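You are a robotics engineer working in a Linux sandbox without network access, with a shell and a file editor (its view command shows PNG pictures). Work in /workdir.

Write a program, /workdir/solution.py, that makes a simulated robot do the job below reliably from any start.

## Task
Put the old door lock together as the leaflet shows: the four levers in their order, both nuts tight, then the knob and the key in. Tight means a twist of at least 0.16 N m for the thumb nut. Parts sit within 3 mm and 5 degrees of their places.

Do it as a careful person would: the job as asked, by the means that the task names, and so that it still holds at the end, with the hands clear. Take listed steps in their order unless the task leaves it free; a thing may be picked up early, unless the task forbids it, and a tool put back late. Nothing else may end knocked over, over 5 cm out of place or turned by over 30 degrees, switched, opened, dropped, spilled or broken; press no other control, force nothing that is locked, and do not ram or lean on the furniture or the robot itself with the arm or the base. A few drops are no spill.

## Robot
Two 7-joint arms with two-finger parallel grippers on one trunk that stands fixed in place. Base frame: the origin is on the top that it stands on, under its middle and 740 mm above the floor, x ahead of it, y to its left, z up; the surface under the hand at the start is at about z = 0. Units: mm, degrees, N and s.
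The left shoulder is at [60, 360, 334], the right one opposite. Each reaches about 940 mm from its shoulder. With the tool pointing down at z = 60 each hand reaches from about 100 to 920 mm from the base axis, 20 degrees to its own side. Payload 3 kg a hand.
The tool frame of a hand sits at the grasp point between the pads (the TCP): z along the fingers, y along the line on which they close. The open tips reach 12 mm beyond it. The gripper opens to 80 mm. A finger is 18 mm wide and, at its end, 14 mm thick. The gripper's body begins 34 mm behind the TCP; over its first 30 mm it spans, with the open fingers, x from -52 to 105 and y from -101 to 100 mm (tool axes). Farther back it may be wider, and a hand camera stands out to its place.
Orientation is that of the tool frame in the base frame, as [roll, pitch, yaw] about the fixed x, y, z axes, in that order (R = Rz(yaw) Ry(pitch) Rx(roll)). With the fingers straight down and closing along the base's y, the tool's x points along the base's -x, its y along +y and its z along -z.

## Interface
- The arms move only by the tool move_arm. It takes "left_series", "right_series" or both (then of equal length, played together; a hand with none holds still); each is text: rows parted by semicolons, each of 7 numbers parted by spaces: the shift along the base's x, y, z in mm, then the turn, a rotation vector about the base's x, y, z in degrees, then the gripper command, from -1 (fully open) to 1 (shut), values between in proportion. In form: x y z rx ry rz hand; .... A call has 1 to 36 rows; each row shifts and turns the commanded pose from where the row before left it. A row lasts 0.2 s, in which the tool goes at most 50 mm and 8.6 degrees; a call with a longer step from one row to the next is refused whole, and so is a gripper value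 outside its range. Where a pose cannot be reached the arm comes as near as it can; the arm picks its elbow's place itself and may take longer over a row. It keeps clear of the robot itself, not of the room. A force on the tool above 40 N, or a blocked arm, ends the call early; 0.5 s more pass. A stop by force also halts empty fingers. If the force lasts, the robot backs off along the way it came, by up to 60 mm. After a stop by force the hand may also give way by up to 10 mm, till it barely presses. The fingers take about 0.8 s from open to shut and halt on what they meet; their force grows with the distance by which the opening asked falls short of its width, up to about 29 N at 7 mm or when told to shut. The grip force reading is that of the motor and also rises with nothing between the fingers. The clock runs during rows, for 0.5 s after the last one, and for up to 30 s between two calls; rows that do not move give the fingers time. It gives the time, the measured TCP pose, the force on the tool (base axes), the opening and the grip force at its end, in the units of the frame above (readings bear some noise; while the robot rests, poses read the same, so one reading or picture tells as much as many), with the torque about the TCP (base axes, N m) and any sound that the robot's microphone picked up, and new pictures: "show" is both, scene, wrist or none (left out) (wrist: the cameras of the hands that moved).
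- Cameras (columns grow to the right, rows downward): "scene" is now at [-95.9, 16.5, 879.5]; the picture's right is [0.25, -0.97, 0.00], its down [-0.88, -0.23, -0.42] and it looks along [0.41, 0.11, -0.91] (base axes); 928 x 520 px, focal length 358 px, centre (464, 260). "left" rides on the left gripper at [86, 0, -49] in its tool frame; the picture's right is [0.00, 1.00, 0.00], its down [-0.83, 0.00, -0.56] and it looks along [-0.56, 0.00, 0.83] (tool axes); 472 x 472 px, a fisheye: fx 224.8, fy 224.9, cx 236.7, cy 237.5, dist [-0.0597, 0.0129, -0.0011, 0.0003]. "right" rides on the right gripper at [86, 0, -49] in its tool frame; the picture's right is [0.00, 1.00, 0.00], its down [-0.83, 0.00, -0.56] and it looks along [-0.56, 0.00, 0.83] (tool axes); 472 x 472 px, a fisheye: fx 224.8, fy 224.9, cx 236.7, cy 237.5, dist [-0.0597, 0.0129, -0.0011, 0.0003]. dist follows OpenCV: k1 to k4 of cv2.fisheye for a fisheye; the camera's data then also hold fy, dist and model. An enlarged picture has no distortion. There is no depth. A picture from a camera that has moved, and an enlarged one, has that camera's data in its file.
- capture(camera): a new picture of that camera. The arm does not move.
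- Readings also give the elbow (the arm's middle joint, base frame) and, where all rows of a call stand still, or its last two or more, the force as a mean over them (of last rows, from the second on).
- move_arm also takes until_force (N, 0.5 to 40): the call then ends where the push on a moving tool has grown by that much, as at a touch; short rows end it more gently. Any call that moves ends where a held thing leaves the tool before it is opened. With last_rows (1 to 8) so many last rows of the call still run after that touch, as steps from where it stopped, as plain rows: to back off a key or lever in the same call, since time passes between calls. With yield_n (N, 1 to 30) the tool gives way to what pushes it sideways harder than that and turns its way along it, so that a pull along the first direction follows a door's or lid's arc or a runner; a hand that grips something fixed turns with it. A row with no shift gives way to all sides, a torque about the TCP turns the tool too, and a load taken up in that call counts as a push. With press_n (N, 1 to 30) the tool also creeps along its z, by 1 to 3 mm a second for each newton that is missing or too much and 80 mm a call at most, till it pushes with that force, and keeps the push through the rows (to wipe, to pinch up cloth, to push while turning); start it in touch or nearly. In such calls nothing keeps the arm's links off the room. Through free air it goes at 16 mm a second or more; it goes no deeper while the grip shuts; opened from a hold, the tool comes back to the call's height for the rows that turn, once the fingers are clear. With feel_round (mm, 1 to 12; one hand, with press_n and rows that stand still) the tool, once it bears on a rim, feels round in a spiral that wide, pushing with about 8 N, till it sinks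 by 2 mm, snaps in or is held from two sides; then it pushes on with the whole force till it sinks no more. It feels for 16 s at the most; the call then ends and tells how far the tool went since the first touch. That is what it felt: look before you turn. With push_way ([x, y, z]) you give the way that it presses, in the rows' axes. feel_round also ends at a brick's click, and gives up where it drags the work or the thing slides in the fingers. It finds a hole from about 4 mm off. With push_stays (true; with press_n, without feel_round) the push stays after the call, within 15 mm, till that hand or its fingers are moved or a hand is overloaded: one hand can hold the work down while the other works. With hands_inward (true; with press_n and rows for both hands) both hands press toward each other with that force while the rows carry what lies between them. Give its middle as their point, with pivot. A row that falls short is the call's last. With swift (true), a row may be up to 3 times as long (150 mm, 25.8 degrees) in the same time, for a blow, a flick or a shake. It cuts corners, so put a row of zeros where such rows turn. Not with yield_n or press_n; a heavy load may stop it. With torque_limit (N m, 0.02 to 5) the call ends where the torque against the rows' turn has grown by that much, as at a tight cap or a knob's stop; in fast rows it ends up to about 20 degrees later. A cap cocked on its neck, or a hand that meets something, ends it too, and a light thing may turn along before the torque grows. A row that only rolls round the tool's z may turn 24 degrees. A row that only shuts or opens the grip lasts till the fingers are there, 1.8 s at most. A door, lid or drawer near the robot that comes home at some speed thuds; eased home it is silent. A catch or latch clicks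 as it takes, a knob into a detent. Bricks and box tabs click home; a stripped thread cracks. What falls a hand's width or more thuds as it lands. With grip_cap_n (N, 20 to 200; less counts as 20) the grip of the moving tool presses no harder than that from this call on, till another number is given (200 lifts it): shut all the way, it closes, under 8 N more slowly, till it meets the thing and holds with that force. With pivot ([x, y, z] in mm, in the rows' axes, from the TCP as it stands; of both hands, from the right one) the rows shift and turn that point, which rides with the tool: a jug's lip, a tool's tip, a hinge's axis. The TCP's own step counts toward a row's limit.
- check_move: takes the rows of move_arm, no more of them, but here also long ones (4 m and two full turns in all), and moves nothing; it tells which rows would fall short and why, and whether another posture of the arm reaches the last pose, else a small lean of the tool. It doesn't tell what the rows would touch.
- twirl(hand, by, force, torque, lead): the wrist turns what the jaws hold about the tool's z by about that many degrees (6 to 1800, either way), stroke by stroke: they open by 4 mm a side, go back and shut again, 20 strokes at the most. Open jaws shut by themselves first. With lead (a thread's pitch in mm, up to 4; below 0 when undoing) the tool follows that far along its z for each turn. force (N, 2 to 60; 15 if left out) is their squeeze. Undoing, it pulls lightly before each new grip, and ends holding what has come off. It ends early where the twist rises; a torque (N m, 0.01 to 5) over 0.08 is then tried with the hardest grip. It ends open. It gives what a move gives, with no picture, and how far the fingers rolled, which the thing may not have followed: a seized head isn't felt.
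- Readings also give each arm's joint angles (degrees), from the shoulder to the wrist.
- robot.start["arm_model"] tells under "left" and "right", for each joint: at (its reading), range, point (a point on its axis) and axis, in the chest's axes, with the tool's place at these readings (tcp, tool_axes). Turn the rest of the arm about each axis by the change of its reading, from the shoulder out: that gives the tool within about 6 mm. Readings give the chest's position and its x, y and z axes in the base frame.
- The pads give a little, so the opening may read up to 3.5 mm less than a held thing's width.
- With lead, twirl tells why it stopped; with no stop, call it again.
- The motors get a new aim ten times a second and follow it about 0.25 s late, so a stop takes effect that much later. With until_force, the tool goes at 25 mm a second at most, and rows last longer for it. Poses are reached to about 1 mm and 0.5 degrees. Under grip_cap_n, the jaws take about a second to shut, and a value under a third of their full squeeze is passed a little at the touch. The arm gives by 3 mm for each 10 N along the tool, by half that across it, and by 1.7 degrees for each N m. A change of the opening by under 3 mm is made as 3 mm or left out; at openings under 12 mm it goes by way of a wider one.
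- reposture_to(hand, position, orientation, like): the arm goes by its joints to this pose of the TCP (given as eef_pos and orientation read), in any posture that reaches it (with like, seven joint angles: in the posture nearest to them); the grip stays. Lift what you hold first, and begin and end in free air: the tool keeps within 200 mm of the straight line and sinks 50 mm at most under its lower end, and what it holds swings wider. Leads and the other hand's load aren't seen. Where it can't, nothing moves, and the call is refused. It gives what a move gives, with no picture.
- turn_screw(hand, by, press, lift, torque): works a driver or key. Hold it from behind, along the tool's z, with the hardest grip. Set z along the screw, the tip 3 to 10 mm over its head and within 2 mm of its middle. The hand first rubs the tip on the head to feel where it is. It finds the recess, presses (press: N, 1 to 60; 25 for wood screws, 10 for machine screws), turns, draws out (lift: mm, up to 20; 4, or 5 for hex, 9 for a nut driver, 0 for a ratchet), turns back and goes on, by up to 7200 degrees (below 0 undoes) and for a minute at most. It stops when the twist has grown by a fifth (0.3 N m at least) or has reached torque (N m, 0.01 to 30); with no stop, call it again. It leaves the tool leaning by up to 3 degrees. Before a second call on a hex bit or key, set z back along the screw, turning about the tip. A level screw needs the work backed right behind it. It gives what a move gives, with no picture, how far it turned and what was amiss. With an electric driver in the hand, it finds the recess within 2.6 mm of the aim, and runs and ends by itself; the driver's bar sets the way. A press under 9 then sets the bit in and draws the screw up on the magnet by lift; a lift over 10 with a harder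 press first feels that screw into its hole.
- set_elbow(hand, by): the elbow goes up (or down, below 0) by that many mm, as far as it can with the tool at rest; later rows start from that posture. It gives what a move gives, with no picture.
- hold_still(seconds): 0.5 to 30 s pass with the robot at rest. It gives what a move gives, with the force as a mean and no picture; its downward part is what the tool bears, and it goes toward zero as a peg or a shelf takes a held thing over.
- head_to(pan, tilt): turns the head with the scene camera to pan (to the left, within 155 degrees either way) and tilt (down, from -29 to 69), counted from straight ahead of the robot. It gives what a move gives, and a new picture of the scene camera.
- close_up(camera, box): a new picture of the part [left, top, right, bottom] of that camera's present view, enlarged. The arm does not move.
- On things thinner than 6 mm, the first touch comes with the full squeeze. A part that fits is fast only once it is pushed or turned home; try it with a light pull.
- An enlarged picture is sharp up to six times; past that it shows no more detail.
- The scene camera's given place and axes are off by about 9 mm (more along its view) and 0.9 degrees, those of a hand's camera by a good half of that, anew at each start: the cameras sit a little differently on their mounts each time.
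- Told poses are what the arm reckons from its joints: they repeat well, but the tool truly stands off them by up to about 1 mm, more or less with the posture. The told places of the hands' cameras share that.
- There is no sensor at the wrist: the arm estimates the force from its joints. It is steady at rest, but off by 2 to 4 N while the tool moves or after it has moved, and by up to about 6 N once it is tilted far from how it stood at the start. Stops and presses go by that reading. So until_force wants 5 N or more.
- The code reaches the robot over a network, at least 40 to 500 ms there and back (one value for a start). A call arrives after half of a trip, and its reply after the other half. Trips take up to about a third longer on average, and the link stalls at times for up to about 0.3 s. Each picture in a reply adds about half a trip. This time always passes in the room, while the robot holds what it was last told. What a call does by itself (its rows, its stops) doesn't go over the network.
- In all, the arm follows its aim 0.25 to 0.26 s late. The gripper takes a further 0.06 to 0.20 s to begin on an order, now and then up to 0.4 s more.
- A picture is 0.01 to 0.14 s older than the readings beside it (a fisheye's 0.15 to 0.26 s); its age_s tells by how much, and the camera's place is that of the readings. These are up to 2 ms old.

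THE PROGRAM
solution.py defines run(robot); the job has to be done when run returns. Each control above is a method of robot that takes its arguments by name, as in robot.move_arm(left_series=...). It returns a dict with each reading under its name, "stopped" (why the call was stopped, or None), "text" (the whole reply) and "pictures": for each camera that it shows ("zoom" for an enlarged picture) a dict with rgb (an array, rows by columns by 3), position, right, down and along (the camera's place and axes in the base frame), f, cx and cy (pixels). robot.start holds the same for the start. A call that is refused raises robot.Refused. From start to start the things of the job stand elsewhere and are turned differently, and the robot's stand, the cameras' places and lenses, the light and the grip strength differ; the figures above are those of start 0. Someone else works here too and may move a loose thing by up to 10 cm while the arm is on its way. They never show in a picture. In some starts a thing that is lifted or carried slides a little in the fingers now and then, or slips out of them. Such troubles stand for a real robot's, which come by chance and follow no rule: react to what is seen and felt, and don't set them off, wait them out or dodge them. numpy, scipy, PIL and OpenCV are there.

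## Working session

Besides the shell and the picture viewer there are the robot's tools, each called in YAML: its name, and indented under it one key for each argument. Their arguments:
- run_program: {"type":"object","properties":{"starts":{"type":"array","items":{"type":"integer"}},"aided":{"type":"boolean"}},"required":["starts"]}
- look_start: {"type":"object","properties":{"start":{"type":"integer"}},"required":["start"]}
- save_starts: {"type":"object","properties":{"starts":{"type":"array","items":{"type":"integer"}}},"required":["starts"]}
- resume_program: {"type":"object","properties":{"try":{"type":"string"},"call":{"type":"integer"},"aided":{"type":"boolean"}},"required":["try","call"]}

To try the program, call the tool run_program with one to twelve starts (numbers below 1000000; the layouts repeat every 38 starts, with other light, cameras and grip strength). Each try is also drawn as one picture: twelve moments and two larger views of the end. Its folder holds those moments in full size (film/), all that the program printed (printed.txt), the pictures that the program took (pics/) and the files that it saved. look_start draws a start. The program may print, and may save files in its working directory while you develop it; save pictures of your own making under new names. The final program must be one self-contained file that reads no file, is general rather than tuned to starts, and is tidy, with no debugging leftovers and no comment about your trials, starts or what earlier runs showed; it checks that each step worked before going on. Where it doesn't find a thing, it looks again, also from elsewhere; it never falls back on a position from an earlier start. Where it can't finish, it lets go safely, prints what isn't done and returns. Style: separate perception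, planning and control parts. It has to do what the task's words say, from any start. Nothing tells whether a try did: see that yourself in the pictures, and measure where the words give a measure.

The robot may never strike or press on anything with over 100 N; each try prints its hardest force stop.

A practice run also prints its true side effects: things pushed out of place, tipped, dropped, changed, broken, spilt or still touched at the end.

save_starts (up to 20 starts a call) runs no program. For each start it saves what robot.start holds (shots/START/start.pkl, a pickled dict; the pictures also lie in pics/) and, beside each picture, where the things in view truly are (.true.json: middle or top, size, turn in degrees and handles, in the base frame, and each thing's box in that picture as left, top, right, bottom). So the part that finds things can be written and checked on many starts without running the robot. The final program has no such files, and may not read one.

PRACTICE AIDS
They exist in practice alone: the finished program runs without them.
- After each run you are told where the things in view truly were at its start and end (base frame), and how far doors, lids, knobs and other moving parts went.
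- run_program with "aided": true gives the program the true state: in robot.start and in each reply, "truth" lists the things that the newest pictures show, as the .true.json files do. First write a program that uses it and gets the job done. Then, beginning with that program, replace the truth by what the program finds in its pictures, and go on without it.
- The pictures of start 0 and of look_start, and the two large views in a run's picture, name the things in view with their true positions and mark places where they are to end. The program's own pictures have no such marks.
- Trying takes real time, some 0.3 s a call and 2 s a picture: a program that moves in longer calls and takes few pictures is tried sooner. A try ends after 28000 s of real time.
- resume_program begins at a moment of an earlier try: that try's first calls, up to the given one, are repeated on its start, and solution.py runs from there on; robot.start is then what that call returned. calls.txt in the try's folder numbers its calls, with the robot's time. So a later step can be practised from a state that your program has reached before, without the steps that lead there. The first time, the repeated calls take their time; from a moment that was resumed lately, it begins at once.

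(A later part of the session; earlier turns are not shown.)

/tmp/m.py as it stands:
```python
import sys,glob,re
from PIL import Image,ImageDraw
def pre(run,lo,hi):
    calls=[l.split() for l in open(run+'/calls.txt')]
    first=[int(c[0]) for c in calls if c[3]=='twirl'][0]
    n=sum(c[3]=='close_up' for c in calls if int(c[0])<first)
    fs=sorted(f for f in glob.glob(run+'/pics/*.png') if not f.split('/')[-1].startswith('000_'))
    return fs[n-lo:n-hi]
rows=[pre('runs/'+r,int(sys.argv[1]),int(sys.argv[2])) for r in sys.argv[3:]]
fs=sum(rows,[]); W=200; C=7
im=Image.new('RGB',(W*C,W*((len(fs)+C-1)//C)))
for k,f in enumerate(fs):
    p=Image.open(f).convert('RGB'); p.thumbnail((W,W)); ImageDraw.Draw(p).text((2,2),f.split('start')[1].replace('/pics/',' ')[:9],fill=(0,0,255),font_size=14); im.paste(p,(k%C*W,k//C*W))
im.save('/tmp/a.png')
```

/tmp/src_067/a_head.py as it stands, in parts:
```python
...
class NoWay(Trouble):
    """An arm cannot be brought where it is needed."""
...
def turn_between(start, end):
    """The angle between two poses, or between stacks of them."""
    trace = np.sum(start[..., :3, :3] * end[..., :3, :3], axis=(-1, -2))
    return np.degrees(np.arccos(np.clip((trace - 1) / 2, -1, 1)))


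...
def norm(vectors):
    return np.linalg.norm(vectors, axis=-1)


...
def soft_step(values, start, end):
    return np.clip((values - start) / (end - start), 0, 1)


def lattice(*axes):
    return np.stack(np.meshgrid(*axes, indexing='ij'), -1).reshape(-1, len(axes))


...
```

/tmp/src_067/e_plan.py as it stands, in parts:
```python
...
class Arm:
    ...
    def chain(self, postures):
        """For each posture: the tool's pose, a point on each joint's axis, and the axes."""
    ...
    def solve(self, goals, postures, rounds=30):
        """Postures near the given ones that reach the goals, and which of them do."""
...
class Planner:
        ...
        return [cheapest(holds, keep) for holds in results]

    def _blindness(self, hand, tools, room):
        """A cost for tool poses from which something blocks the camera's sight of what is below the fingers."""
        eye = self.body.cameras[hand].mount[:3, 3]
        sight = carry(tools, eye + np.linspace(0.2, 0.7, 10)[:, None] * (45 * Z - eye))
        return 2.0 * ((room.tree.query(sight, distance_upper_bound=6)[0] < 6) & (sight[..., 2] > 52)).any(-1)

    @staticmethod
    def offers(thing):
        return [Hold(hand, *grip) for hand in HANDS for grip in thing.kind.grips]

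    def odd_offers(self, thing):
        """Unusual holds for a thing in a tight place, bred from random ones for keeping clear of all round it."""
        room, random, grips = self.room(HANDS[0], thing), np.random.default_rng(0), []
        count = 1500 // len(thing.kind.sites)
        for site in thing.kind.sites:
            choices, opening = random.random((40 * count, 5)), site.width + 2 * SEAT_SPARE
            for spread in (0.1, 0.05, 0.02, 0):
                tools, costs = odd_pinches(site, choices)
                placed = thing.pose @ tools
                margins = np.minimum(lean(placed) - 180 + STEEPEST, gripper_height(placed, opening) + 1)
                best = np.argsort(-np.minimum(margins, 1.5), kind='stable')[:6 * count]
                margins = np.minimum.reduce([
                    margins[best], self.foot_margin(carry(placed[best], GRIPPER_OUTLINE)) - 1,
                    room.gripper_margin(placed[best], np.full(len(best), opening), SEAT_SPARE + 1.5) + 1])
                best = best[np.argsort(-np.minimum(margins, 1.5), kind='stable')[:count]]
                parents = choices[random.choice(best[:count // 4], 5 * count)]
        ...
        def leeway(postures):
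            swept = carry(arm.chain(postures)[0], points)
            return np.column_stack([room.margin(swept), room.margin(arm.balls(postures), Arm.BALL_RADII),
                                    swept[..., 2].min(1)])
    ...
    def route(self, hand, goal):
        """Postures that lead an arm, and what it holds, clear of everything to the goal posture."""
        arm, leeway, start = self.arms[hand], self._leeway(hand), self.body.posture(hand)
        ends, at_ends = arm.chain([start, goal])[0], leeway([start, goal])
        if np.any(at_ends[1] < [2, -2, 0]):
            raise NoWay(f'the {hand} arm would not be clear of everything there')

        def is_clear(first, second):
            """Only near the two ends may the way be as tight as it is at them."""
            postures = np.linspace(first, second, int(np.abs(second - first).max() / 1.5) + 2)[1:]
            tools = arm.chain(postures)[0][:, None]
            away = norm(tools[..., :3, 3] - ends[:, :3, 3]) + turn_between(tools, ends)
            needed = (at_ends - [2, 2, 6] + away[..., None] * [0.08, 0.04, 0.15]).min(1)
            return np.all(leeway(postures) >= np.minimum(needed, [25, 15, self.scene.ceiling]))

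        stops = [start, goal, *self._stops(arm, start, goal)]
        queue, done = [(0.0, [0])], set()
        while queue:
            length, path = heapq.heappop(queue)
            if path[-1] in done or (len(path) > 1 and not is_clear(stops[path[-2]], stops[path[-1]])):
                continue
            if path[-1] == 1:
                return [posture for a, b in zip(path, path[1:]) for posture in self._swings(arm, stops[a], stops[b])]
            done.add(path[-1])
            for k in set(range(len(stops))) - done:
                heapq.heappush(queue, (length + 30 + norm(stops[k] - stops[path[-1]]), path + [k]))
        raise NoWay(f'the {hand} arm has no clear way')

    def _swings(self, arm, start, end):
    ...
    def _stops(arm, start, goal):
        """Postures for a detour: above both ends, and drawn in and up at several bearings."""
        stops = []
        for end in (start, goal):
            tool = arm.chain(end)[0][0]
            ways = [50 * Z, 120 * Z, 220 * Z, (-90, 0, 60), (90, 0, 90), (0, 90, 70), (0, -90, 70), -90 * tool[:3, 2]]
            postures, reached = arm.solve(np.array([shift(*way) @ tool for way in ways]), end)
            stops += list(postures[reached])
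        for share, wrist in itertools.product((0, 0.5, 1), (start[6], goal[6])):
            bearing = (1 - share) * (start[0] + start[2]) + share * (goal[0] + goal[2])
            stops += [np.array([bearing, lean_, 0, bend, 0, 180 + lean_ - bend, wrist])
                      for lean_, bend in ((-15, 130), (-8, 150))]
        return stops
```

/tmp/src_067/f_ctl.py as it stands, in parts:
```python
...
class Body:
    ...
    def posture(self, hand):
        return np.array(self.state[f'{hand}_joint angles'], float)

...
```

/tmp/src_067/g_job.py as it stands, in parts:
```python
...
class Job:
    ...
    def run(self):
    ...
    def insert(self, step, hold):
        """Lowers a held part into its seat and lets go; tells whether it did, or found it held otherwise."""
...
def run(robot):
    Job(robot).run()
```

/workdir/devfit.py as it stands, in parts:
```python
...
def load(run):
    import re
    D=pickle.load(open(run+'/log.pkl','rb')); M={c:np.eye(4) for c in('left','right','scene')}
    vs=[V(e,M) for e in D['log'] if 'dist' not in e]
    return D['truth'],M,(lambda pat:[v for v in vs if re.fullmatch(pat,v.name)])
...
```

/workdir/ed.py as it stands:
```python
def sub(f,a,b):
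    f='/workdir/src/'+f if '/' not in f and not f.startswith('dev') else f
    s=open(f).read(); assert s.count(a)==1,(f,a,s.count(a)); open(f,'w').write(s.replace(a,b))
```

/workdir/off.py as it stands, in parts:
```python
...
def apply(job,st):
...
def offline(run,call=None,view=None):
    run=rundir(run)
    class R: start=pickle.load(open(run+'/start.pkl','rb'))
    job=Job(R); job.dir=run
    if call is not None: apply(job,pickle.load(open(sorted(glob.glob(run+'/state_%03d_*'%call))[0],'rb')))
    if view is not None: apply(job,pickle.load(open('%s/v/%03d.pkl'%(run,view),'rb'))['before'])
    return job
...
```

```bash
cd /workdir; grep -n "def soft_step" -A5 src/a_head.py; grep -n "def lattice" -A4 src/a_head.py; grep -n "ceiling" src/d2_scene.py; grep -n -i "leaflet" src/c_parts.py; cat dv.py | head -30; cat > /tmp/rt.py <<'E'
import sys; sys.path.insert(0,'/workdir')
from off import *
import re,time
np.set_printoptions(suppress=True,precision=0,linewidth=200)
def cases(run):
    R=open(run+'/replies.txt').read()
    ent=re.findall(r'#(\d+) (\w+) (.*?)\n(.*?)(?=\n#\d+ |\Z)',R,re.S)
    state={}; cur=None; out=[]
    for n,ctl,args,t in ent:
        new={k:eval(v) for k,v in re.findall(r'^((?:left|right)_(?:eef_pos|orientation|joint angles|finger_gap|gripper_force)): (.*)$',t,re.M)}
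        h='left' if "'left'" in args else 'right'
        if ctl=='reposture_to' and new.get(h+'_gripper_force',0)>10:
            if cur is None or cur['hand']!=h: cur=dict(n=int(n),hand=h,state=dict(state),path=[]); out.append(cur)
            cur['path'].append(np.array(new[h+'_joint angles']))
        else: cur=None
        state.update(new)
    return out
def test(run):
    snaps=[pickle.load(open(f,'rb')) for f in sorted(glob.glob(run+'/v/*.after'))]
    job=offline(run); res=[]
    for c in cases(run):
        s=[s for s in snaps if s['calls']<c['n']][-1]
        if c['hand'] not in s['loads']: continue
        apply(job,s); job.body.state.update(c['state']); arm=job.body.arms[c['hand']]
        def stats(path):
            P=[job.body.posture(c['hand'])]+list(path)
            w=np.concatenate([arm.chain(np.linspace(a,b,12))[0][:,:3,3] for a,b in zip(P,P[1:])])
            return [len(path),w[:,2].max(),w[:,0].max(),max(w[0,0],w[-1,0]),max(w[0,2],w[-1,2]),sum(np.abs(a-b).max() for a,b in zip(P,P[1:]))]
        t=time.process_time()
        try: new=stats(job.planner.route(c['hand'],c['path'][-1]))
        except NoWay as e: new=[-1]*6
        res.append((run[5:],c['n'],s['loads'][c['hand']][0],stats(c['path']),new,time.process_time()-t))
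    return res
if __name__=='__main__':
    from multiprocessing import Pool
    runs=[os.path.dirname(f) for f in sorted(glob.glob('runs/06[0-4]*/state_*explored.pkl'))]
    res=sum(Pool(os.cpu_count()).map(test,runs,1),[])
    pickle.dump(res,open('/tmp/rt.pkl','wb'))
    for r,n,name,a,b,t in res:
        if any(s[1]>max(260,s[4]+30) or s[2]>max(600,s[3]+20) or s[0]<0 for s in (a,b)): print(r,n,name,np.array(a),np.array(b)[[0,1,2,5]],'%.1fs'%t)
    A=np.array([x[3] for x in res]);B=np.array([x[4] for x in res]);T=np.array([x[5] for x in res])
    print(len(res),A.mean(0).round(1).tolist(),B.mean(0).round(1).tolist(),T.mean(),T.max())
E
nproc; OPENBLAS_NUM_THREADS=1 python3 /tmp/rt.py
```

```text
125:def soft_step(values, start, end):
126-    return np.clip((values - start) / (end - start), 0, 1)
127-
128-
129-def lattice(*axes):
130-    return np.stack(np.meshgrid(*axes, indexing='ij'), -1).reshape(-1, len(axes))
129:def lattice(*axes):
130-    return np.stack(np.meshgrid(*axes, indexing='ij'), -1).reshape(-1, len(axes))
131-
132-
133-def thinned(items, count):
42:    def ceiling(self):
310:LEAFLET_FACE = shift(y=-96) @ roll(np.degrees(np.arctan2(265, 96 + 38)))
313:def leaflet_kind():
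314:    """The tent that the leaflet forms, with a margin."""
# development helpers over the real sources
import os,pickle,re,time,sys,json,glob
import numpy as np
from PIL import Image,ImageDraw
from mont import mont
np.set_printoptions(suppress=True,linewidth=200,precision=2)
ORDER=['a_head.py','b_geo.py','c_parts.py','d_see.py','d2_scene.py','e_plan.py','f_ctl.py','g_job.py']
def source(*names): return '\n\n'.join(open('/workdir/src/'+n).read().rstrip('\n')+'\n' for n in (names or ORDER) if os.path.exists('/workdir/src/'+n))
def overlay(v,items,scale=1,text=''):
    im=Image.fromarray(v.rgb); im=im.resize((int(im.width*scale),int(im.height*scale)),Image.BICUBIC); d=ImageDraw.Draw(im)
    for k,(sh,T) in enumerate(items):
        idx,_=sh.edges_seen((np.linalg.inv(T)@np.r_[v.eye,1])[:3]); u,_=v.project(sh.points[idx]@T[:3,:3].T+T[:3,3])
        for x,y in (u+.5)*scale-.5:
            if -5<x<2000 and -5<y<2000: d.rectangle([round(x),round(y),round(x)+(scale>1.4),round(y)+(scale>1.9)],fill=[(255,0,0),(0,255,0),(0,200,255),(255,0,255)][k%4])
    d.text((3,3),text or getattr(v,'name',''),fill=(0,0,255),font_size=14); return im
NAMES={'lock case':'case','dead bolt':'dead bolt','latch bolt':'latch','brass follower':'follower','lock cover':'cover','thumb nut':'nut','white door knob':'knob','iron door key':'key','lock parts board':'board','knob block':'key block','leaflet':'leaflet',**{m+' lock lever':m+' lever' for m in('brass','steel','copper','black')}}
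def truth_of(s):
    T={}
    for c in ['scene','right','left']:
        for t in json.load(open(f'/workdir/shots/{s%38}/pics/000_{c}.true.json'))['things']:
            if t['name'] in NAMES: T[(NAMES[t['name']],tuple(t['centre']))]=t
    return [(n,t) for (n,c),t in T.items()]
2
060_start47 201 steel lever [  4. 298. 531. 530.  81. 123.] [  4. 298. 531. 123.] 3.6s
060_start56 510 second nut [  3. 437. 637. 553.  87. 125.] [  3. 438. 637. 126.] 3.6s
060_start59 687 follower [  4. 303. 269. 255.  86. 151.] [  4. 302. 267. 146.] 7.5s
061_start44 364 latch [  3. 438. 613. 568.  94. 147.] [  3. 438. 613. 147.] 3.5s
061_start59 471 latch [  3. 438. 638. 596.  94.  97.] [  3. 438. 638.  98.] 4.0s
061_start71 303 follower [  3. 439. 490. 348. 104. 146.] [  3. 438. 491. 146.] 1.0s
061_start71 361 latch [  3. 438. 594. 494. 307. 118.] [  3. 438. 594. 117.] 2.3s
061_start71 385 latch [  3. 439. 601. 464.  93. 111.] [  3. 438. 601. 112.] 4.2s
062_start77 131 dead bolt [  3. 439. 548. 544.  85. 172.] [  3. 438. 547. 174.] 4.5s
062_start77 159 dead bolt [  3. 439. 625. 573.  96. 184.] [  3. 438. 626. 184.] 5.9s
062_start83 444 second nut [  3. 437. 504. 431.  85. 168.] [  3. 438. 502. 170.] 2.9s
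062_start86 332 latch [  4. 175. 634. 545.  86. 164.] [  4. 176. 635. 165.] 2.6s
062_start86 493 second nut [  3. 438. 532. 510.  84. 154.] [  3. 438. 532. 155.] 3.5s
062_start89 500 second nut [  3. 438. 539. 450.  85. 159.] [  3. 438. 539. 161.] 2.8s
062_start92 453 second nut [  4. 328. 653. 530.  87. 128.] [  4. 328. 652. 127.] 4.9s
063_start77 137 dead bolt [  3. 437. 548. 544.  85. 174.] [  3. 438. 547. 175.] 4.6s
063_start77 164 dead bolt [  4. 439. 620. 571.  97. 183.] [  4. 438. 620. 183.] 6.2s
063_start96 472 follower [  3. 353. 465. 465. 303. 174.] [  3. 353. 465. 174.] 3.4s
063_start96 550 latch [  2. 438. 631. 569.  94. 124.] [  2. 438. 631. 122.] 4.0s
063_start96 708 knob [  2. 437. 428. 349. 144. 105.] [  2. 438. 427. 106.] 1.1s
063_start99 478 cover [  3. 438. 634. 589.  94. 115.] [  3. 438. 634. 114.] 6.5s
063_start99 512 cover [  2. 438. 636. 591. 154.  96.] [  2. 438. 635.  96.] 4.8s
064_start77 134 dead bolt [  3. 439. 547. 543.  85. 165.] [  3. 438. 546. 166.] 4.2s
064_start77 166 dead bolt [  3. 438. 626. 571.  96. 184.] [  3. 438. 625. 184.] 5.6s
064_start97 243 latch [  3. 437. 643. 603.  84. 108.] [  3. 438. 643. 108.] 5.7s
404 [1.6, 158.4, 397.9, 380.7, 121.2, 81.2] [1.6, 157.7, 397.6, 380.7, 121.2, 81.1] 1.107394877242574 10.511693377
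```

```bash
cd /workdir; cat ed.py; python3 - <<'E'
from ed import sub
sub('e_plan.py','''            postures = np.linspace(first, second, int(np.abs(second - first).max() / 1.5) + 2)[1:]
            tools = arm.chain(postures)[0][:, None]
            away = norm(tools[..., :3, 3] - ends[:, :3, 3]) + turn_between(tools, ends)
            needed = (at_ends - [2, 2, 6] + away[..., None] * [0.08, 0.04, 0.15]).min(1)
            return np.all(leeway(postures) >= np.minimum(needed, [25, 15, self.scene.ceiling]))

        stops = [start, goal, *self._stops(arm, start, goal)]
''','''            postures = np.linspace(first, second, int(np.abs(second - first).max() / 1.5) + 2)[1:]
            tools = arm.chain(postures)[0][:, None]
            away = norm(tools[..., :3, 3] - ends[:, :3, 3]) + turn_between(tools, ends)
            needed = (at_ends - [2, 2, 6] + away[..., None] * [0.08, 0.04, 0.15]).min(1)
            needed = np.minimum(needed, [25, 15, self.scene.ceiling])
            return all(np.all(leeway(postures[::-every]) >= needed[::-every]) for every in (10, 1))

        stops = np.array([start, goal, *self._stops(arm, start, goal)])
''')
sub('e_plan.py','''            for k in set(range(len(stops))) - done:
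                heapq.heappush(queue, (length + 30 + norm(stops[k] - stops[path[-1]]), path + [k]))
        raise NoWay(f'the {hand} arm has no clear way')
''','''            costs = 30 + norm(stops - stops[path[-1]])
            if hand in self.body.loads:
                costs += self._hazards(arm, stops[path[-1]], stops)
            for k in set(range(len(stops))) - done:
                heapq.heappush(queue, (length + costs[k], path + [k]))
        raise NoWay(f'the {hand} arm has no clear way')

    def _hazards(self, arm, start, ends):
        """For the ways to some postures, a cost for carrying a thing high up or near the table's rim."""
        ways = arm.chain(np.linspace(start, ends, 12).reshape(-1, 7))[0][:, :3, 3].reshape(12, -1, 3)
        low, high = np.reshape(self.scene.table, (2, 2)).T
        inside = np.minimum(ways[..., :2] - low, high - ways[..., :2]).min(-1)
        hazards = soft_step(inside, 220, 80) + soft_step(ways[..., 2], 180, 450)
        return np.sum((hazards[1:] + hazards[:-1]) / 2 * norm(np.diff(ways, axis=0)), 0)
''')
sub('e_plan.py','''        """Postures for a detour: above both ends, and drawn in and up at several bearings."""
        stops = []
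''','''        """Postures for a detour: above both ends, nearer to the robot, and drawn in and up at several bearings."""
        between = np.repeat(np.linspace(start, goal, 5), 4, 0)
        tools = arm.chain(between)[0]
        tools[:, [0, 2], 3] = np.tile(lattice((290, 410), (140, 210)), (5, 1))
        postures, reached = arm.solve(tools, between)
        stops = list(postures[reached])
''')
E
OPENBLAS_NUM_THREADS=1 python3 /tmp/rt.py
```

```text
def sub(f,a,b):
    f='/workdir/src/'+f if '/' not in f and not f.startswith('dev') else f
    s=open(f).read(); assert s.count(a)==1,(f,a,s.count(a)); open(f,'w').write(s.replace(a,b))
060_start47 201 steel lever [  4. 298. 531. 530.  81. 123.] [  3. 140. 530. 116.] 0.6s
060_start56 510 second nut [  3. 437. 637. 553.  87. 125.] [  3. 147. 553. 101.] 2.1s
060_start59 687 follower [  4. 303. 269. 255.  86. 151.] [  2. 210. 305. 142.] 2.9s
061_start44 364 latch [  3. 438. 613. 568.  94. 147.] [  3. 141. 568. 107.] 1.0s
061_start59 471 latch [  3. 438. 638. 596.  94.  97.] [  2. 210. 596.  82.] 1.9s
061_start71 303 follower [  3. 439. 490. 348. 104. 146.] [  2. 140. 410. 120.] 0.9s
061_start71 361 latch [  3. 438. 594. 494. 307. 118.] [  3. 307. 494. 111.] 1.0s
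061_start71 385 latch [  3. 439. 601. 464.  93. 111.] [  3. 210. 464.  87.] 1.4s
062_start77 131 dead bolt [  3. 439. 548. 544.  85. 172.] [  3. 216. 544. 204.] 2.3s
062_start77 159 dead bolt [  3. 439. 625. 573.  96. 184.] [  3. 170. 575. 159.] 2.4s
062_start83 444 second nut [  3. 437. 504. 431.  85. 168.] [  2. 210. 448. 132.] 1.6s
062_start86 332 latch [  4. 175. 634. 545.  86. 164.] [  2. 210. 545. 151.] 1.2s
062_start86 493 second nut [  3. 438. 532. 510.  84. 154.] [  3. 145. 510. 143.] 1.9s
062_start89 500 second nut [  3. 438. 539. 450.  85. 159.] [  2. 141. 450. 153.] 1.3s
062_start92 453 second nut [  4. 328. 653. 530.  87. 128.] [  3. 151. 530. 128.] 1.9s
063_start77 137 dead bolt [  3. 437. 548. 544.  85. 174.] [  3. 215. 544. 203.] 2.2s
063_start77 164 dead bolt [  4. 439. 620. 571.  97. 183.] [  3. 172. 573. 159.] 2.4s
063_start96 472 follower [  3. 353. 465. 465. 303. 174.] [  3. 303. 465. 174.] 4.6s
063_start96 550 latch [  2. 438. 631. 569.  94. 124.] [  2. 140. 569.  95.] 1.3s
063_start96 708 knob [  2. 437. 428. 349. 144. 105.] [  2. 210. 349.  92.] 1.0s
063_start99 478 cover [  3. 438. 634. 589.  94. 115.] [  2. 140. 589. 100.] 2.5s
063_start99 512 cover [  2. 438. 636. 591. 154.  96.] [  2. 154. 591.  94.] 1.2s
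064_start77 134 dead bolt [  3. 439. 547. 543.  85. 165.] [  3. 217. 543. 199.] 2.3s
064_start77 166 dead bolt [  3. 438. 626. 571.  96. 184.] [  3. 171. 574. 160.] 2.4s
064_start97 243 latch [  3. 437. 643. 603.  84. 108.] [  3. 144. 603. 135.] 2.4s
404 [1.6, 158.4, 397.9, 380.7, 121.2, 81.2] [1.5, 137.6, 394.1, 380.7, 121.2, 78.3] 1.210264732358911 10.886909507000013
```

```bash
cd /workdir; sed -n 40,47p src/d2_scene.py; python3 - <<'E'
from ed import sub
sub('e_plan.py','''        """Postures for a detour: above both ends, nearer to the robot, and drawn in and up at several bearings."""
        between = np.repeat(np.linspace(start, goal, 5), 4, 0)
        tools = arm.chain(between)[0]
        tools[:, [0, 2], 3] = np.tile(lattice((290, 410), (140, 210)), (5, 1))
        postures, reached = arm.solve(tools, between)
        stops = list(postures[reached])
''','''        """Postures for a detour: above both ends, and drawn in and up at several bearings."""
        stops = []
''')
sub('e_plan.py','''    @staticmethod
    def _stops(arm, start, goal):
''','''    @staticmethod
    def _low_stops(arm, start, goal):
        """Postures for a detour with a load: low over the middle of the table."""
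        between = np.repeat(np.linspace(start, goal, 5), 4, 0)
        tools = arm.chain(between)[0]
        tools[:, [0, 2], 3] = np.tile(lattice((290, 410), (140, 210)), (5, 1))
        postures, reached = arm.solve(tools, between)
        return postures[reached]

    @staticmethod
    def _stops(arm, start, goal):
''')
sub('e_plan.py','''        stops = np.array([start, goal, *self._stops(arm, start, goal)])
''','''        loaded = hand in self.body.loads
        stops = [start, goal, *self._stops(arm, start, goal)]
        stops = np.array([*stops, *self._low_stops(arm, start, goal)] if loaded else stops)
''')
sub('e_plan.py','''            costs = 30 + norm(stops - stops[path[-1]])
            if hand in self.body.loads:
                costs += self._hazards(arm, stops[path[-1]], stops)
''','''            costs = 30 + norm(stops - stops[path[-1]]) + (self._hazards(arm, stops[path[-1]], stops) if loaded else 0)
''')
E
OPENBLAS_NUM_THREADS=1 python3 /tmp/rt.py | tail -4; python3 - <<'E'
import pickle,numpy as np
res=pickle.load(open('/tmp/rt.pkl','rb'))
print([ (r,n,nm,np.round(a).tolist(),np.round(b).tolist(),round(t,1)) for r,n,nm,a,b,t in res if t>6 or b[0]<0 or b[0]>a[0]+1])
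E
python3 build.py final; cp solution.py /tmp/final_068.py; rm -rf /tmp/src_068; cp -r src /tmp/src_068; diff /tmp/final_067.py solution.py; awk 'length>120' solution.py | wc -l
```

```text
    @property
    def ceiling(self):
        """The height under which a hand may meet something that is not known."""
        return max([70] + [thing.shape.corners[:, 2].max() + 20 for thing in self.missing()])

    def put(self, thing, pose):
        """Notes where a thing is; all that belongs to the lock goes with any of its parts."""
064_start77 134 dead bolt [  3. 439. 547. 543.  85. 165.] [  3. 217. 543. 199.] 2.3s
064_start77 166 dead bolt [  3. 438. 626. 571.  96. 184.] [  3. 171. 574. 160.] 2.4s
064_start97 243 latch [  3. 437. 643. 603.  84. 108.] [  3. 144. 603. 135.] 2.5s
404 [1.6, 158.4, 397.9, 380.7, 121.2, 81.2] [1.5, 137.6, 394.1, 380.7, 121.2, 78.3] 1.266382199638614 11.503908785999982
[('062_start80', 284, 'follower', [3.0, 149.0, 377.0, 374.0, 99.0, 208.0], [2.0, 140.0, 410.0, 374.0, 99.0, 203.0], 6.5), ('063_start99', 439, 'first nut', [5.0, 179.0, 432.0, 431.0, 121.0, 307.0], [3.0, 140.0, 431.0, 431.0, 121.0, 297.0], 11.5)]
2771 lines
1909c1909,1910
<             return np.all(leeway(postures) >= np.minimum(needed, [25, 15, self.scene.ceiling]))
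---
>             needed = np.minimum(needed, [25, 15, self.scene.ceiling])
>             return all(np.all(leeway(postures[::-every]) >= needed[::-every]) for every in (10, 1))
1910a1912
>         loaded = hand in self.body.loads
1911a1914
>         stops = np.array([*stops, *self._low_stops(arm, start, goal)] if loaded else stops)
1919a1923
>             costs = 30 + norm(stops - stops[path[-1]]) + (self._hazards(arm, stops[path[-1]], stops) if loaded else 0)
1921c1925
<                 heapq.heappush(queue, (length + 30 + norm(stops[k] - stops[path[-1]]), path + [k]))
---
>                 heapq.heappush(queue, (length + costs[k], path + [k]))
1923a1928,1935
>     def _hazards(self, arm, start, ends):
>         """For the ways to some postures, a cost for carrying a thing high up or near the table's rim."""
>         ways = arm.chain(np.linspace(start, ends, 12).reshape(-1, 7))[0][:, :3, 3].reshape(12, -1, 3)
>         low, high = np.reshape(self.scene.table, (2, 2)).T
>         inside = np.minimum(ways[..., :2] - low, high - ways[..., :2]).min(-1)
>         hazards = soft_step(inside, 220, 80) + soft_step(ways[..., 2], 180, 450)
>         return np.sum((hazards[1:] + hazards[:-1]) / 2 * norm(np.diff(ways, axis=0)), 0)
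> 
1930a1943,1951
> 
>     @staticmethod
>     def _low_stops(arm, start, goal):
>         """Postures for a detour with a load: low over the middle of the table."""
>         between = np.repeat(np.linspace(start, goal, 5), 4, 0)
>         tools = arm.chain(between)[0]
>         tools[:, [0, 2], 3] = np.tile(lattice((290, 410), (140, 210)), (5, 1))
>         postures, reached = arm.solve(tools, between)
>         return postures[reached]
0
```

```bash
cd /workdir; cmp solution.py /tmp/final_068.py && echo same; python3 -c "import ast;ast.parse(open('solution.py').read());print('parses')"; grep -n -E "#dev|log\(|mark\(|open\(" solution.py | head; ls runs | tail -3
```

```text
same
parses
646:    red, green, blue = np.moveaxis(np.log(cv2.GaussianBlur(rgb.astype(np.float32), (0, 0), blur) + 4), -1, 0)
654:    glare = soft_step(bright, *np.log([225, 250])) * soft_step(bright - np.median(bright), 0.05, 0.2)
787:    reaches = [*np.geomspace(max(reach, 0.6), 0.6, 3 + int(2 * np.log(1 + reach))), 0.5]
2478:                    self.reopen()
2495:    def reopen(self):
067_start1010
067_start1018
067_start1031
```

run_program:
  starts: [1031,1013,1016,1019,1022,1025]

```text
start 1031: the program ran to its end; ended at 1470 s after 705 calls; force stops 0; side effects: none; picture: runs/068_start1031/film.png
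truly, at the start (base frame, mm): dead bolt middle [375.0, 358.0, 8.0], turned 95.0 degrees; brass lock lever middle [268.0, 452.0, 16.0], turned -17.0 degrees; steel lock lever middle [239.0, 356.0, 16.0], turned -17.0 degrees; copper lock lever middle [283.0, 499.0, 16.0], turned -17.0 degrees; black lock lever middle [253.0, 404.0, 16.0], turned -17.0 degrees; latch bolt middle [254.0, 415.0, 24.0], turned -117.0 degrees; brass follower middle [424.0, 248.0, 11.0], turned -145.0 degrees; lock cover middle [173.0, -172.0, 9.0], turned -27.0 degrees; white door knob middle [388.0, -118.0, 16.0], turned 86.0 degrees; iron door key middle [333.0, -255.0, 43.0], turned -105.0 degrees; thumb nut middle [37.0, -224.0, 8.0], turned 3.0 degrees; thumb nut middle [166.0, -18.0, 8.0], turned -165.0 degrees; leaflet middle [544.0, -54.0, 133.0], turned -79.0 degrees; lock parts board middle [248.0, 379.0, 8.0], turned -107.0 degrees; lock case middle [300.0, 50.0, 30.0], turned -90.0 degrees; knob block middle [345.0, -208.0, 13.0], turned -105.0 degrees
truly, at the end (base frame, mm): dead bolt middle [278.0, 89.0, 24.0], turned -90.0 degrees; brass lock lever middle [278.0, 69.0, 20.0], turned -88.0 degrees; steel lock lever middle [278.0, 68.0, 23.0], turned -90.0 degrees; copper lock lever middle [279.0, 68.0, 25.0], turned -90.0 degrees; black lock lever middle [278.0, 69.0, 28.0], turned -90.0 degrees; latch bolt middle [324.0, 65.0, 22.0], turned -90.0 degrees; brass follower middle [301.0, 9.0, 27.0], turned -90.0 degrees; lock cover middle [301.0, 49.0, 43.0], turned -90.0 degrees; white door knob middle [301.0, 9.0, 53.0], turned -90.0 degrees; iron door key middle [306.0, 77.0, 54.0], turned -90.0 degrees; thumb nut middle [306.0, 108.0, 45.0], turned -122.0 degrees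; thumb nut middle [267.0, -6.0, 45.0], turned 9.0 degrees

start 1013: the program ran to its end; ended at 1544 s after 657 calls; force stops 0; side effects: none; picture: runs/068_start1013/film.png
truly, at the start (base frame, mm): dead bolt middle [311.0, 254.0, 24.0], turned 123.0 degrees; brass lock lever middle [275.0, 268.0, 16.0], turned -2.0 degrees; steel lock lever middle [271.0, 168.0, 16.0], turned -2.0 degrees; copper lock lever middle [276.0, 318.0, 16.0], turned -2.0 degrees; black lock lever middle [273.0, 218.0, 16.0], turned -2.0 degrees; latch bolt middle [234.0, 128.0, 18.0], turned -44.0 degrees; brass follower middle [423.0, 133.0, 11.0], turned -111.0 degrees; white door knob middle [263.0, -270.0, 33.0], turned 122.0 degrees; iron door key middle [364.0, -396.0, 43.0], turned -122.0 degrees; thumb nut middle [194.0, -221.0, 8.0], turned -166.0 degrees; thumb nut middle [418.0, -474.0, 8.0], turned -143.0 degrees; leaflet middle [620.0, -152.0, 133.0], turned -90.0 degrees; knob block middle [390.0, -355.0, 13.0], turned -122.0 degrees; lock case middle [350.0, -100.0, 30.0], turned -90.0 degrees
truly, at the end (base frame, mm): dead bolt middle [327.0, -62.0, 24.0], turned -90.0 degrees; brass lock lever middle [328.0, -82.0, 20.0], turned -91.0 degrees; steel lock lever middle [327.0, -82.0, 23.0], turned -90.0 degrees; copper lock lever middle [327.0, -82.0, 25.0], turned -90.0 degrees; black lock lever middle [327.0, -82.0, 28.0], turned -90.0 degrees; latch bolt middle [373.0, -84.0, 22.0], turned -90.0 degrees; brass follower middle [349.0, -141.0, 27.0], turned 90.0 degrees; lock cover middle [349.0, -101.0, 43.0], turned -91.0 degrees; white door knob middle [348.0, -141.0, 53.0], turned 90.0 degrees; iron door key middle [354.0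, -73.0, 54.0], turned -89.0 degrees; thumb nut middle [355.0, -43.0, 45.0], turned -66.0 degrees; thumb nut middle [315.0, -157.0, 45.0], turned -80.0 degrees

start 1016: the program ran to its end; ended at 1971 s after 792 calls; force stops 0; side effects: none; picture: runs/068_start1016/film.png
truly, at the start (base frame, mm): dead bolt middle [447.0, 224.0, 8.0], turned -177.0 degrees; brass lock lever middle [244.0, 296.0, 16.0], turned -5.0 degrees; steel lock lever middle [235.0, 197.0, 16.0], turned -5.0 degrees; copper lock lever middle [248.0, 346.0, 16.0], turned -5.0 degrees; black lock lever middle [239.0, 246.0, 16.0], turned -5.0 degrees; latch bolt middle [425.0, -36.0, 6.0], turned -88.0 degrees; brass follower middle [106.0, -29.0, 11.0], turned 2.0 degrees; lock cover middle [209.0, -364.0, 9.0], turned -173.0 degrees; white door knob middle [458.0, -526.0, 33.0], turned 148.0 degrees; iron door key middle [364.0, -351.0, 43.0], turned -102.0 degrees; thumb nut middle [520.0, -419.0, 8.0], turned -35.0 degrees; leaflet middle [595.0, -59.0, 133.0], turned -94.0 degrees; knob block middle [374.0, -303.0, 13.0], turned -102.0 degrees
truly, at the end (base frame, mm): dead bolt middle [279.0, -62.0, 24.0], turned -90.0 degrees; brass lock lever middle [279.0, -81.0, 20.0], turned -91.0 degrees; steel lock lever middle [279.0, -81.0, 23.0], turned -91.0 degrees; copper lock lever middle [279.0, -81.0, 25.0], turned -90.0 degrees; black lock lever middle [279.0, -81.0, 28.0], turned -90.0 degrees; latch bolt middle [324.0, -84.0, 22.0], turned -90.0 degrees; lock cover middle [301.0, -99.0, 43.0], turned -90.0 degrees; white door knob middle [301.0, -139.0, 53.0], turned 179.0 degrees; iron door key middle [306.0, -72.0, 54.0], turned -89.0 degrees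; thumb nut middle [306.0, -42.0, 45.0], turned -81.0 degrees; thumb nut middle [266.0, -155.0, 45.0], turned -152.0 degrees

start 1019: the program ran to its end; ended at 1727 s after 668 calls; force stops 0; side effects: none; picture: runs/068_start1019/film.png
truly, at the start (base frame, mm): dead bolt middle [376.0, 401.0, 23.0], turned 136.0 degrees; brass lock lever middle [326.0, 579.0, 16.0], turned 8.0 degrees; steel lock lever middle [340.0, 480.0, 16.0], turned 8.0 degrees; copper lock lever middle [319.0, 629.0, 16.0], turned 8.0 degrees; black lock lever middle [333.0, 530.0, 16.0], turned 8.0 degrees; latch bolt middle [293.0, 676.0, 17.0], turned 99.0 degrees; brass follower middle [195.0, 225.0, 11.0], turned 162.0 degrees; lock cover middle [85.0, 142.0, 9.0], turned -6.0 degrees; white door knob middle [519.0, -90.0, 33.0], turned 63.0 degrees; iron door key middle [321.0, -66.0, 43.0], turned -105.0 degrees; thumb nut middle [125.0, -92.0, 8.0], turned 175.0 degrees; thumb nut middle [587.0, -64.0, 8.0], turned 134.0 degrees; lock parts board middle [338.0, 505.0, 8.0], turned -82.0 degrees; knob block middle [333.0, -19.0, 13.0], turned -105.0 degrees; lock case middle [350.0, 200.0, 30.0], turned -90.0 degrees; leaflet middle [611.0, 328.0, 133.0], turned -96.0 degrees
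truly, at the end (base frame, mm): dead bolt middle [329.0, 236.0, 24.0], turned -90.0 degrees; brass lock lever middle [328.0, 219.0, 20.0], turned -90.0 degrees; steel lock lever middle [329.0, 219.0, 23.0], turned -90.0 degrees; copper lock lever middle [329.0, 219.0, 25.0], turned -90.0 degrees; black lock lever middle [328.0, 219.0, 28.0], turned -91.0 degrees; latch bolt middle [375.0, 215.0, 22.0], turned -90.0 degrees; brass follower middle [351.0, 160.0, 27.0], turned -91.0 degrees; lock cover middle [351.0, 200.0, 43.0], turned -90.0 degrees; white door knob middle [351.0, 160.0, 53.0], turned 179.0 degrees; iron door key middle [356.0, 227.0, 54.0], turned -89.0 degrees; thumb nut middle [356.0, 257.0, 45.0], turned 37.0 degrees; thumb nut middle [317.0, 143.0, 45.0], turned -52.0 degrees

start 1022: the program ran to its end; ended at 1232 s after 547 calls; force stops 0; side effects: none; picture: runs/068_start1022/film.png
truly, at the start (base frame, mm): dead bolt middle [327.0, -244.0, 15.0], turned 100.0 degrees; brass lock lever middle [221.0, 281.0, 16.0], turned 7.0 degrees; steel lock lever middle [233.0, 182.0, 16.0], turned 7.0 degrees; copper lock lever middle [215.0, 331.0, 16.0], turned 7.0 degrees; black lock lever middle [227.0, 231.0, 16.0], turned 7.0 degrees; latch bolt middle [334.0, 65.0, 6.0], turned -152.0 degrees; brass follower middle [392.0, 273.0, 11.0], turned -138.0 degrees; lock cover middle [264.0, -402.0, 9.0], turned -9.0 degrees; white door knob middle [217.0, -158.0, 33.0], turned 157.0 degrees; iron door key middle [407.0, -396.0, 43.0], turned -84.0 degrees; thumb nut middle [393.0, -466.0, 8.0], turned 117.0 degrees; thumb nut middle [525.0, -434.0, 8.0], turned -140.0 degrees; leaflet middle [559.0, 4.0, 133.0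], turned -81.0 degrees; knob block middle [402.0, -348.0, 13.0], turned -84.0 degrees; lock case middle [350.0, -100.0, 30.0], turned -90.0 degrees
truly, at the end (base frame, mm): dead bolt middle [328.0, -62.0, 24.0], turned -90.0 degrees; brass lock lever middle [328.0, -81.0, 20.0], turned -91.0 degrees; latch bolt middle [374.0, -84.0, 22.0], turned -90.0 degrees; brass follower middle [349.0, -141.0, 27.0], turned 90.0 degrees; lock cover middle [349.0, -100.0, 43.0], turned -90.0 degrees; white door knob middle [348.0, -141.0, 53.0], turned -180.0 degrees; iron door key middle [354.0, -73.0, 54.0], turned -91.0 degrees; thumb nut middle [315.0, -156.0, 45.0], turned -95.0 degrees; thumb nut middle [355.0, -42.0, 45.0], turned -118.0 degrees

start 1025: the program ran to its end; ended at 1618 s after 604 calls; force stops 0; side effects: none; picture: runs/068_start1025/film.png
truly, at the start (base frame, mm): dead bolt middle [210.0, -137.0, 8.0], turned 53.0 degrees; brass lock lever middle [318.0, 397.0, 16.0], turned 5.0 degrees; steel lock lever middle [327.0, 298.0, 16.0], turned 5.0 degrees; copper lock lever middle [314.0, 447.0, 16.0], turned 5.0 degrees; black lock lever middle [322.0, 348.0, 16.0], turned 5.0 degrees; latch bolt middle [260.0, 226.0, 15.0], turned -32.0 degrees; brass follower middle [450.0, 214.0, 11.0], turned -31.0 degrees; lock cover middle [210.0, -258.0, 9.0], turned 16.0 degrees; white door knob middle [362.0, -447.0, 33.0], turned 21.0 degrees; iron door key middle [373.0, -297.0, 43.0], turned -121.0 degrees; thumb nut middle [542.0, -353.0, 8.0], turned -50.0 degrees; thumb nut middle [571.0, -269.0, 8.0], turned 18.0 degrees; knob block middle [398.0, -256.0, 13.0], turned -121.0 degrees; leaflet middle [635.0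, 32.0, 133.0], turned -96.0 degrees; lock case middle [350.0, 0.0, 30.0], turned -90.0 degrees; lock parts board middle [326.0, 323.0, 8.0], turned -85.0 degrees
truly, at the end (base frame, mm): dead bolt middle [328.0, 37.0, 24.0], turned -89.0 degrees; brass lock lever middle [328.0, 18.0, 20.0], turned -90.0 degrees; steel lock lever middle [328.0, 18.0, 23.0], turned -90.0 degrees; copper lock lever middle [328.0, 18.0, 25.0], turned -89.0 degrees; black lock lever middle [328.0, 19.0, 28.0], turned -89.0 degrees; latch bolt middle [375.0, 16.0, 22.0], turned -89.0 degrees; brass follower middle [351.0, -40.0, 27.0], turned 92.0 degrees; lock cover middle [351.0, 0.0, 43.0], turned -89.0 degrees; white door knob middle [350.0, -40.0, 53.0], turned 91.0 degrees; iron door key middle [355.0, 27.0, 54.0], turned -89.0 degrees; thumb nut middle [317.0, -57.0, 45.0], turned -55.0 degrees; thumb nut middle [355.0, 58.0, 45.0], turned 52.0 degrees
```

```bash
cd /workdir; for r in runs/068_*; do echo $r $(grep twirl $r/calls.txt | awk '{printf "%s ",$1}') "| printed: $(cat $r/printed.txt)"; done; python3 /tmp/m.py 35 14 068_start1016 068_start1022
```

```text
runs/068_start1013 451 453 455 457 493 495 497 499 501 | printed: 
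runs/068_start1016 463 465 467 469 678 680 682 684 686 | printed: 
runs/068_start1019 487 489 491 493 528 530 532 534 536 | printed: 
runs/068_start1022 411 413 415 417 449 451 453 455 | printed: 
runs/068_start1025 423 425 427 429 456 458 460 462 | printed: 
runs/068_start1031 522 524 526 528 558 560 562 564 | printed: 
```

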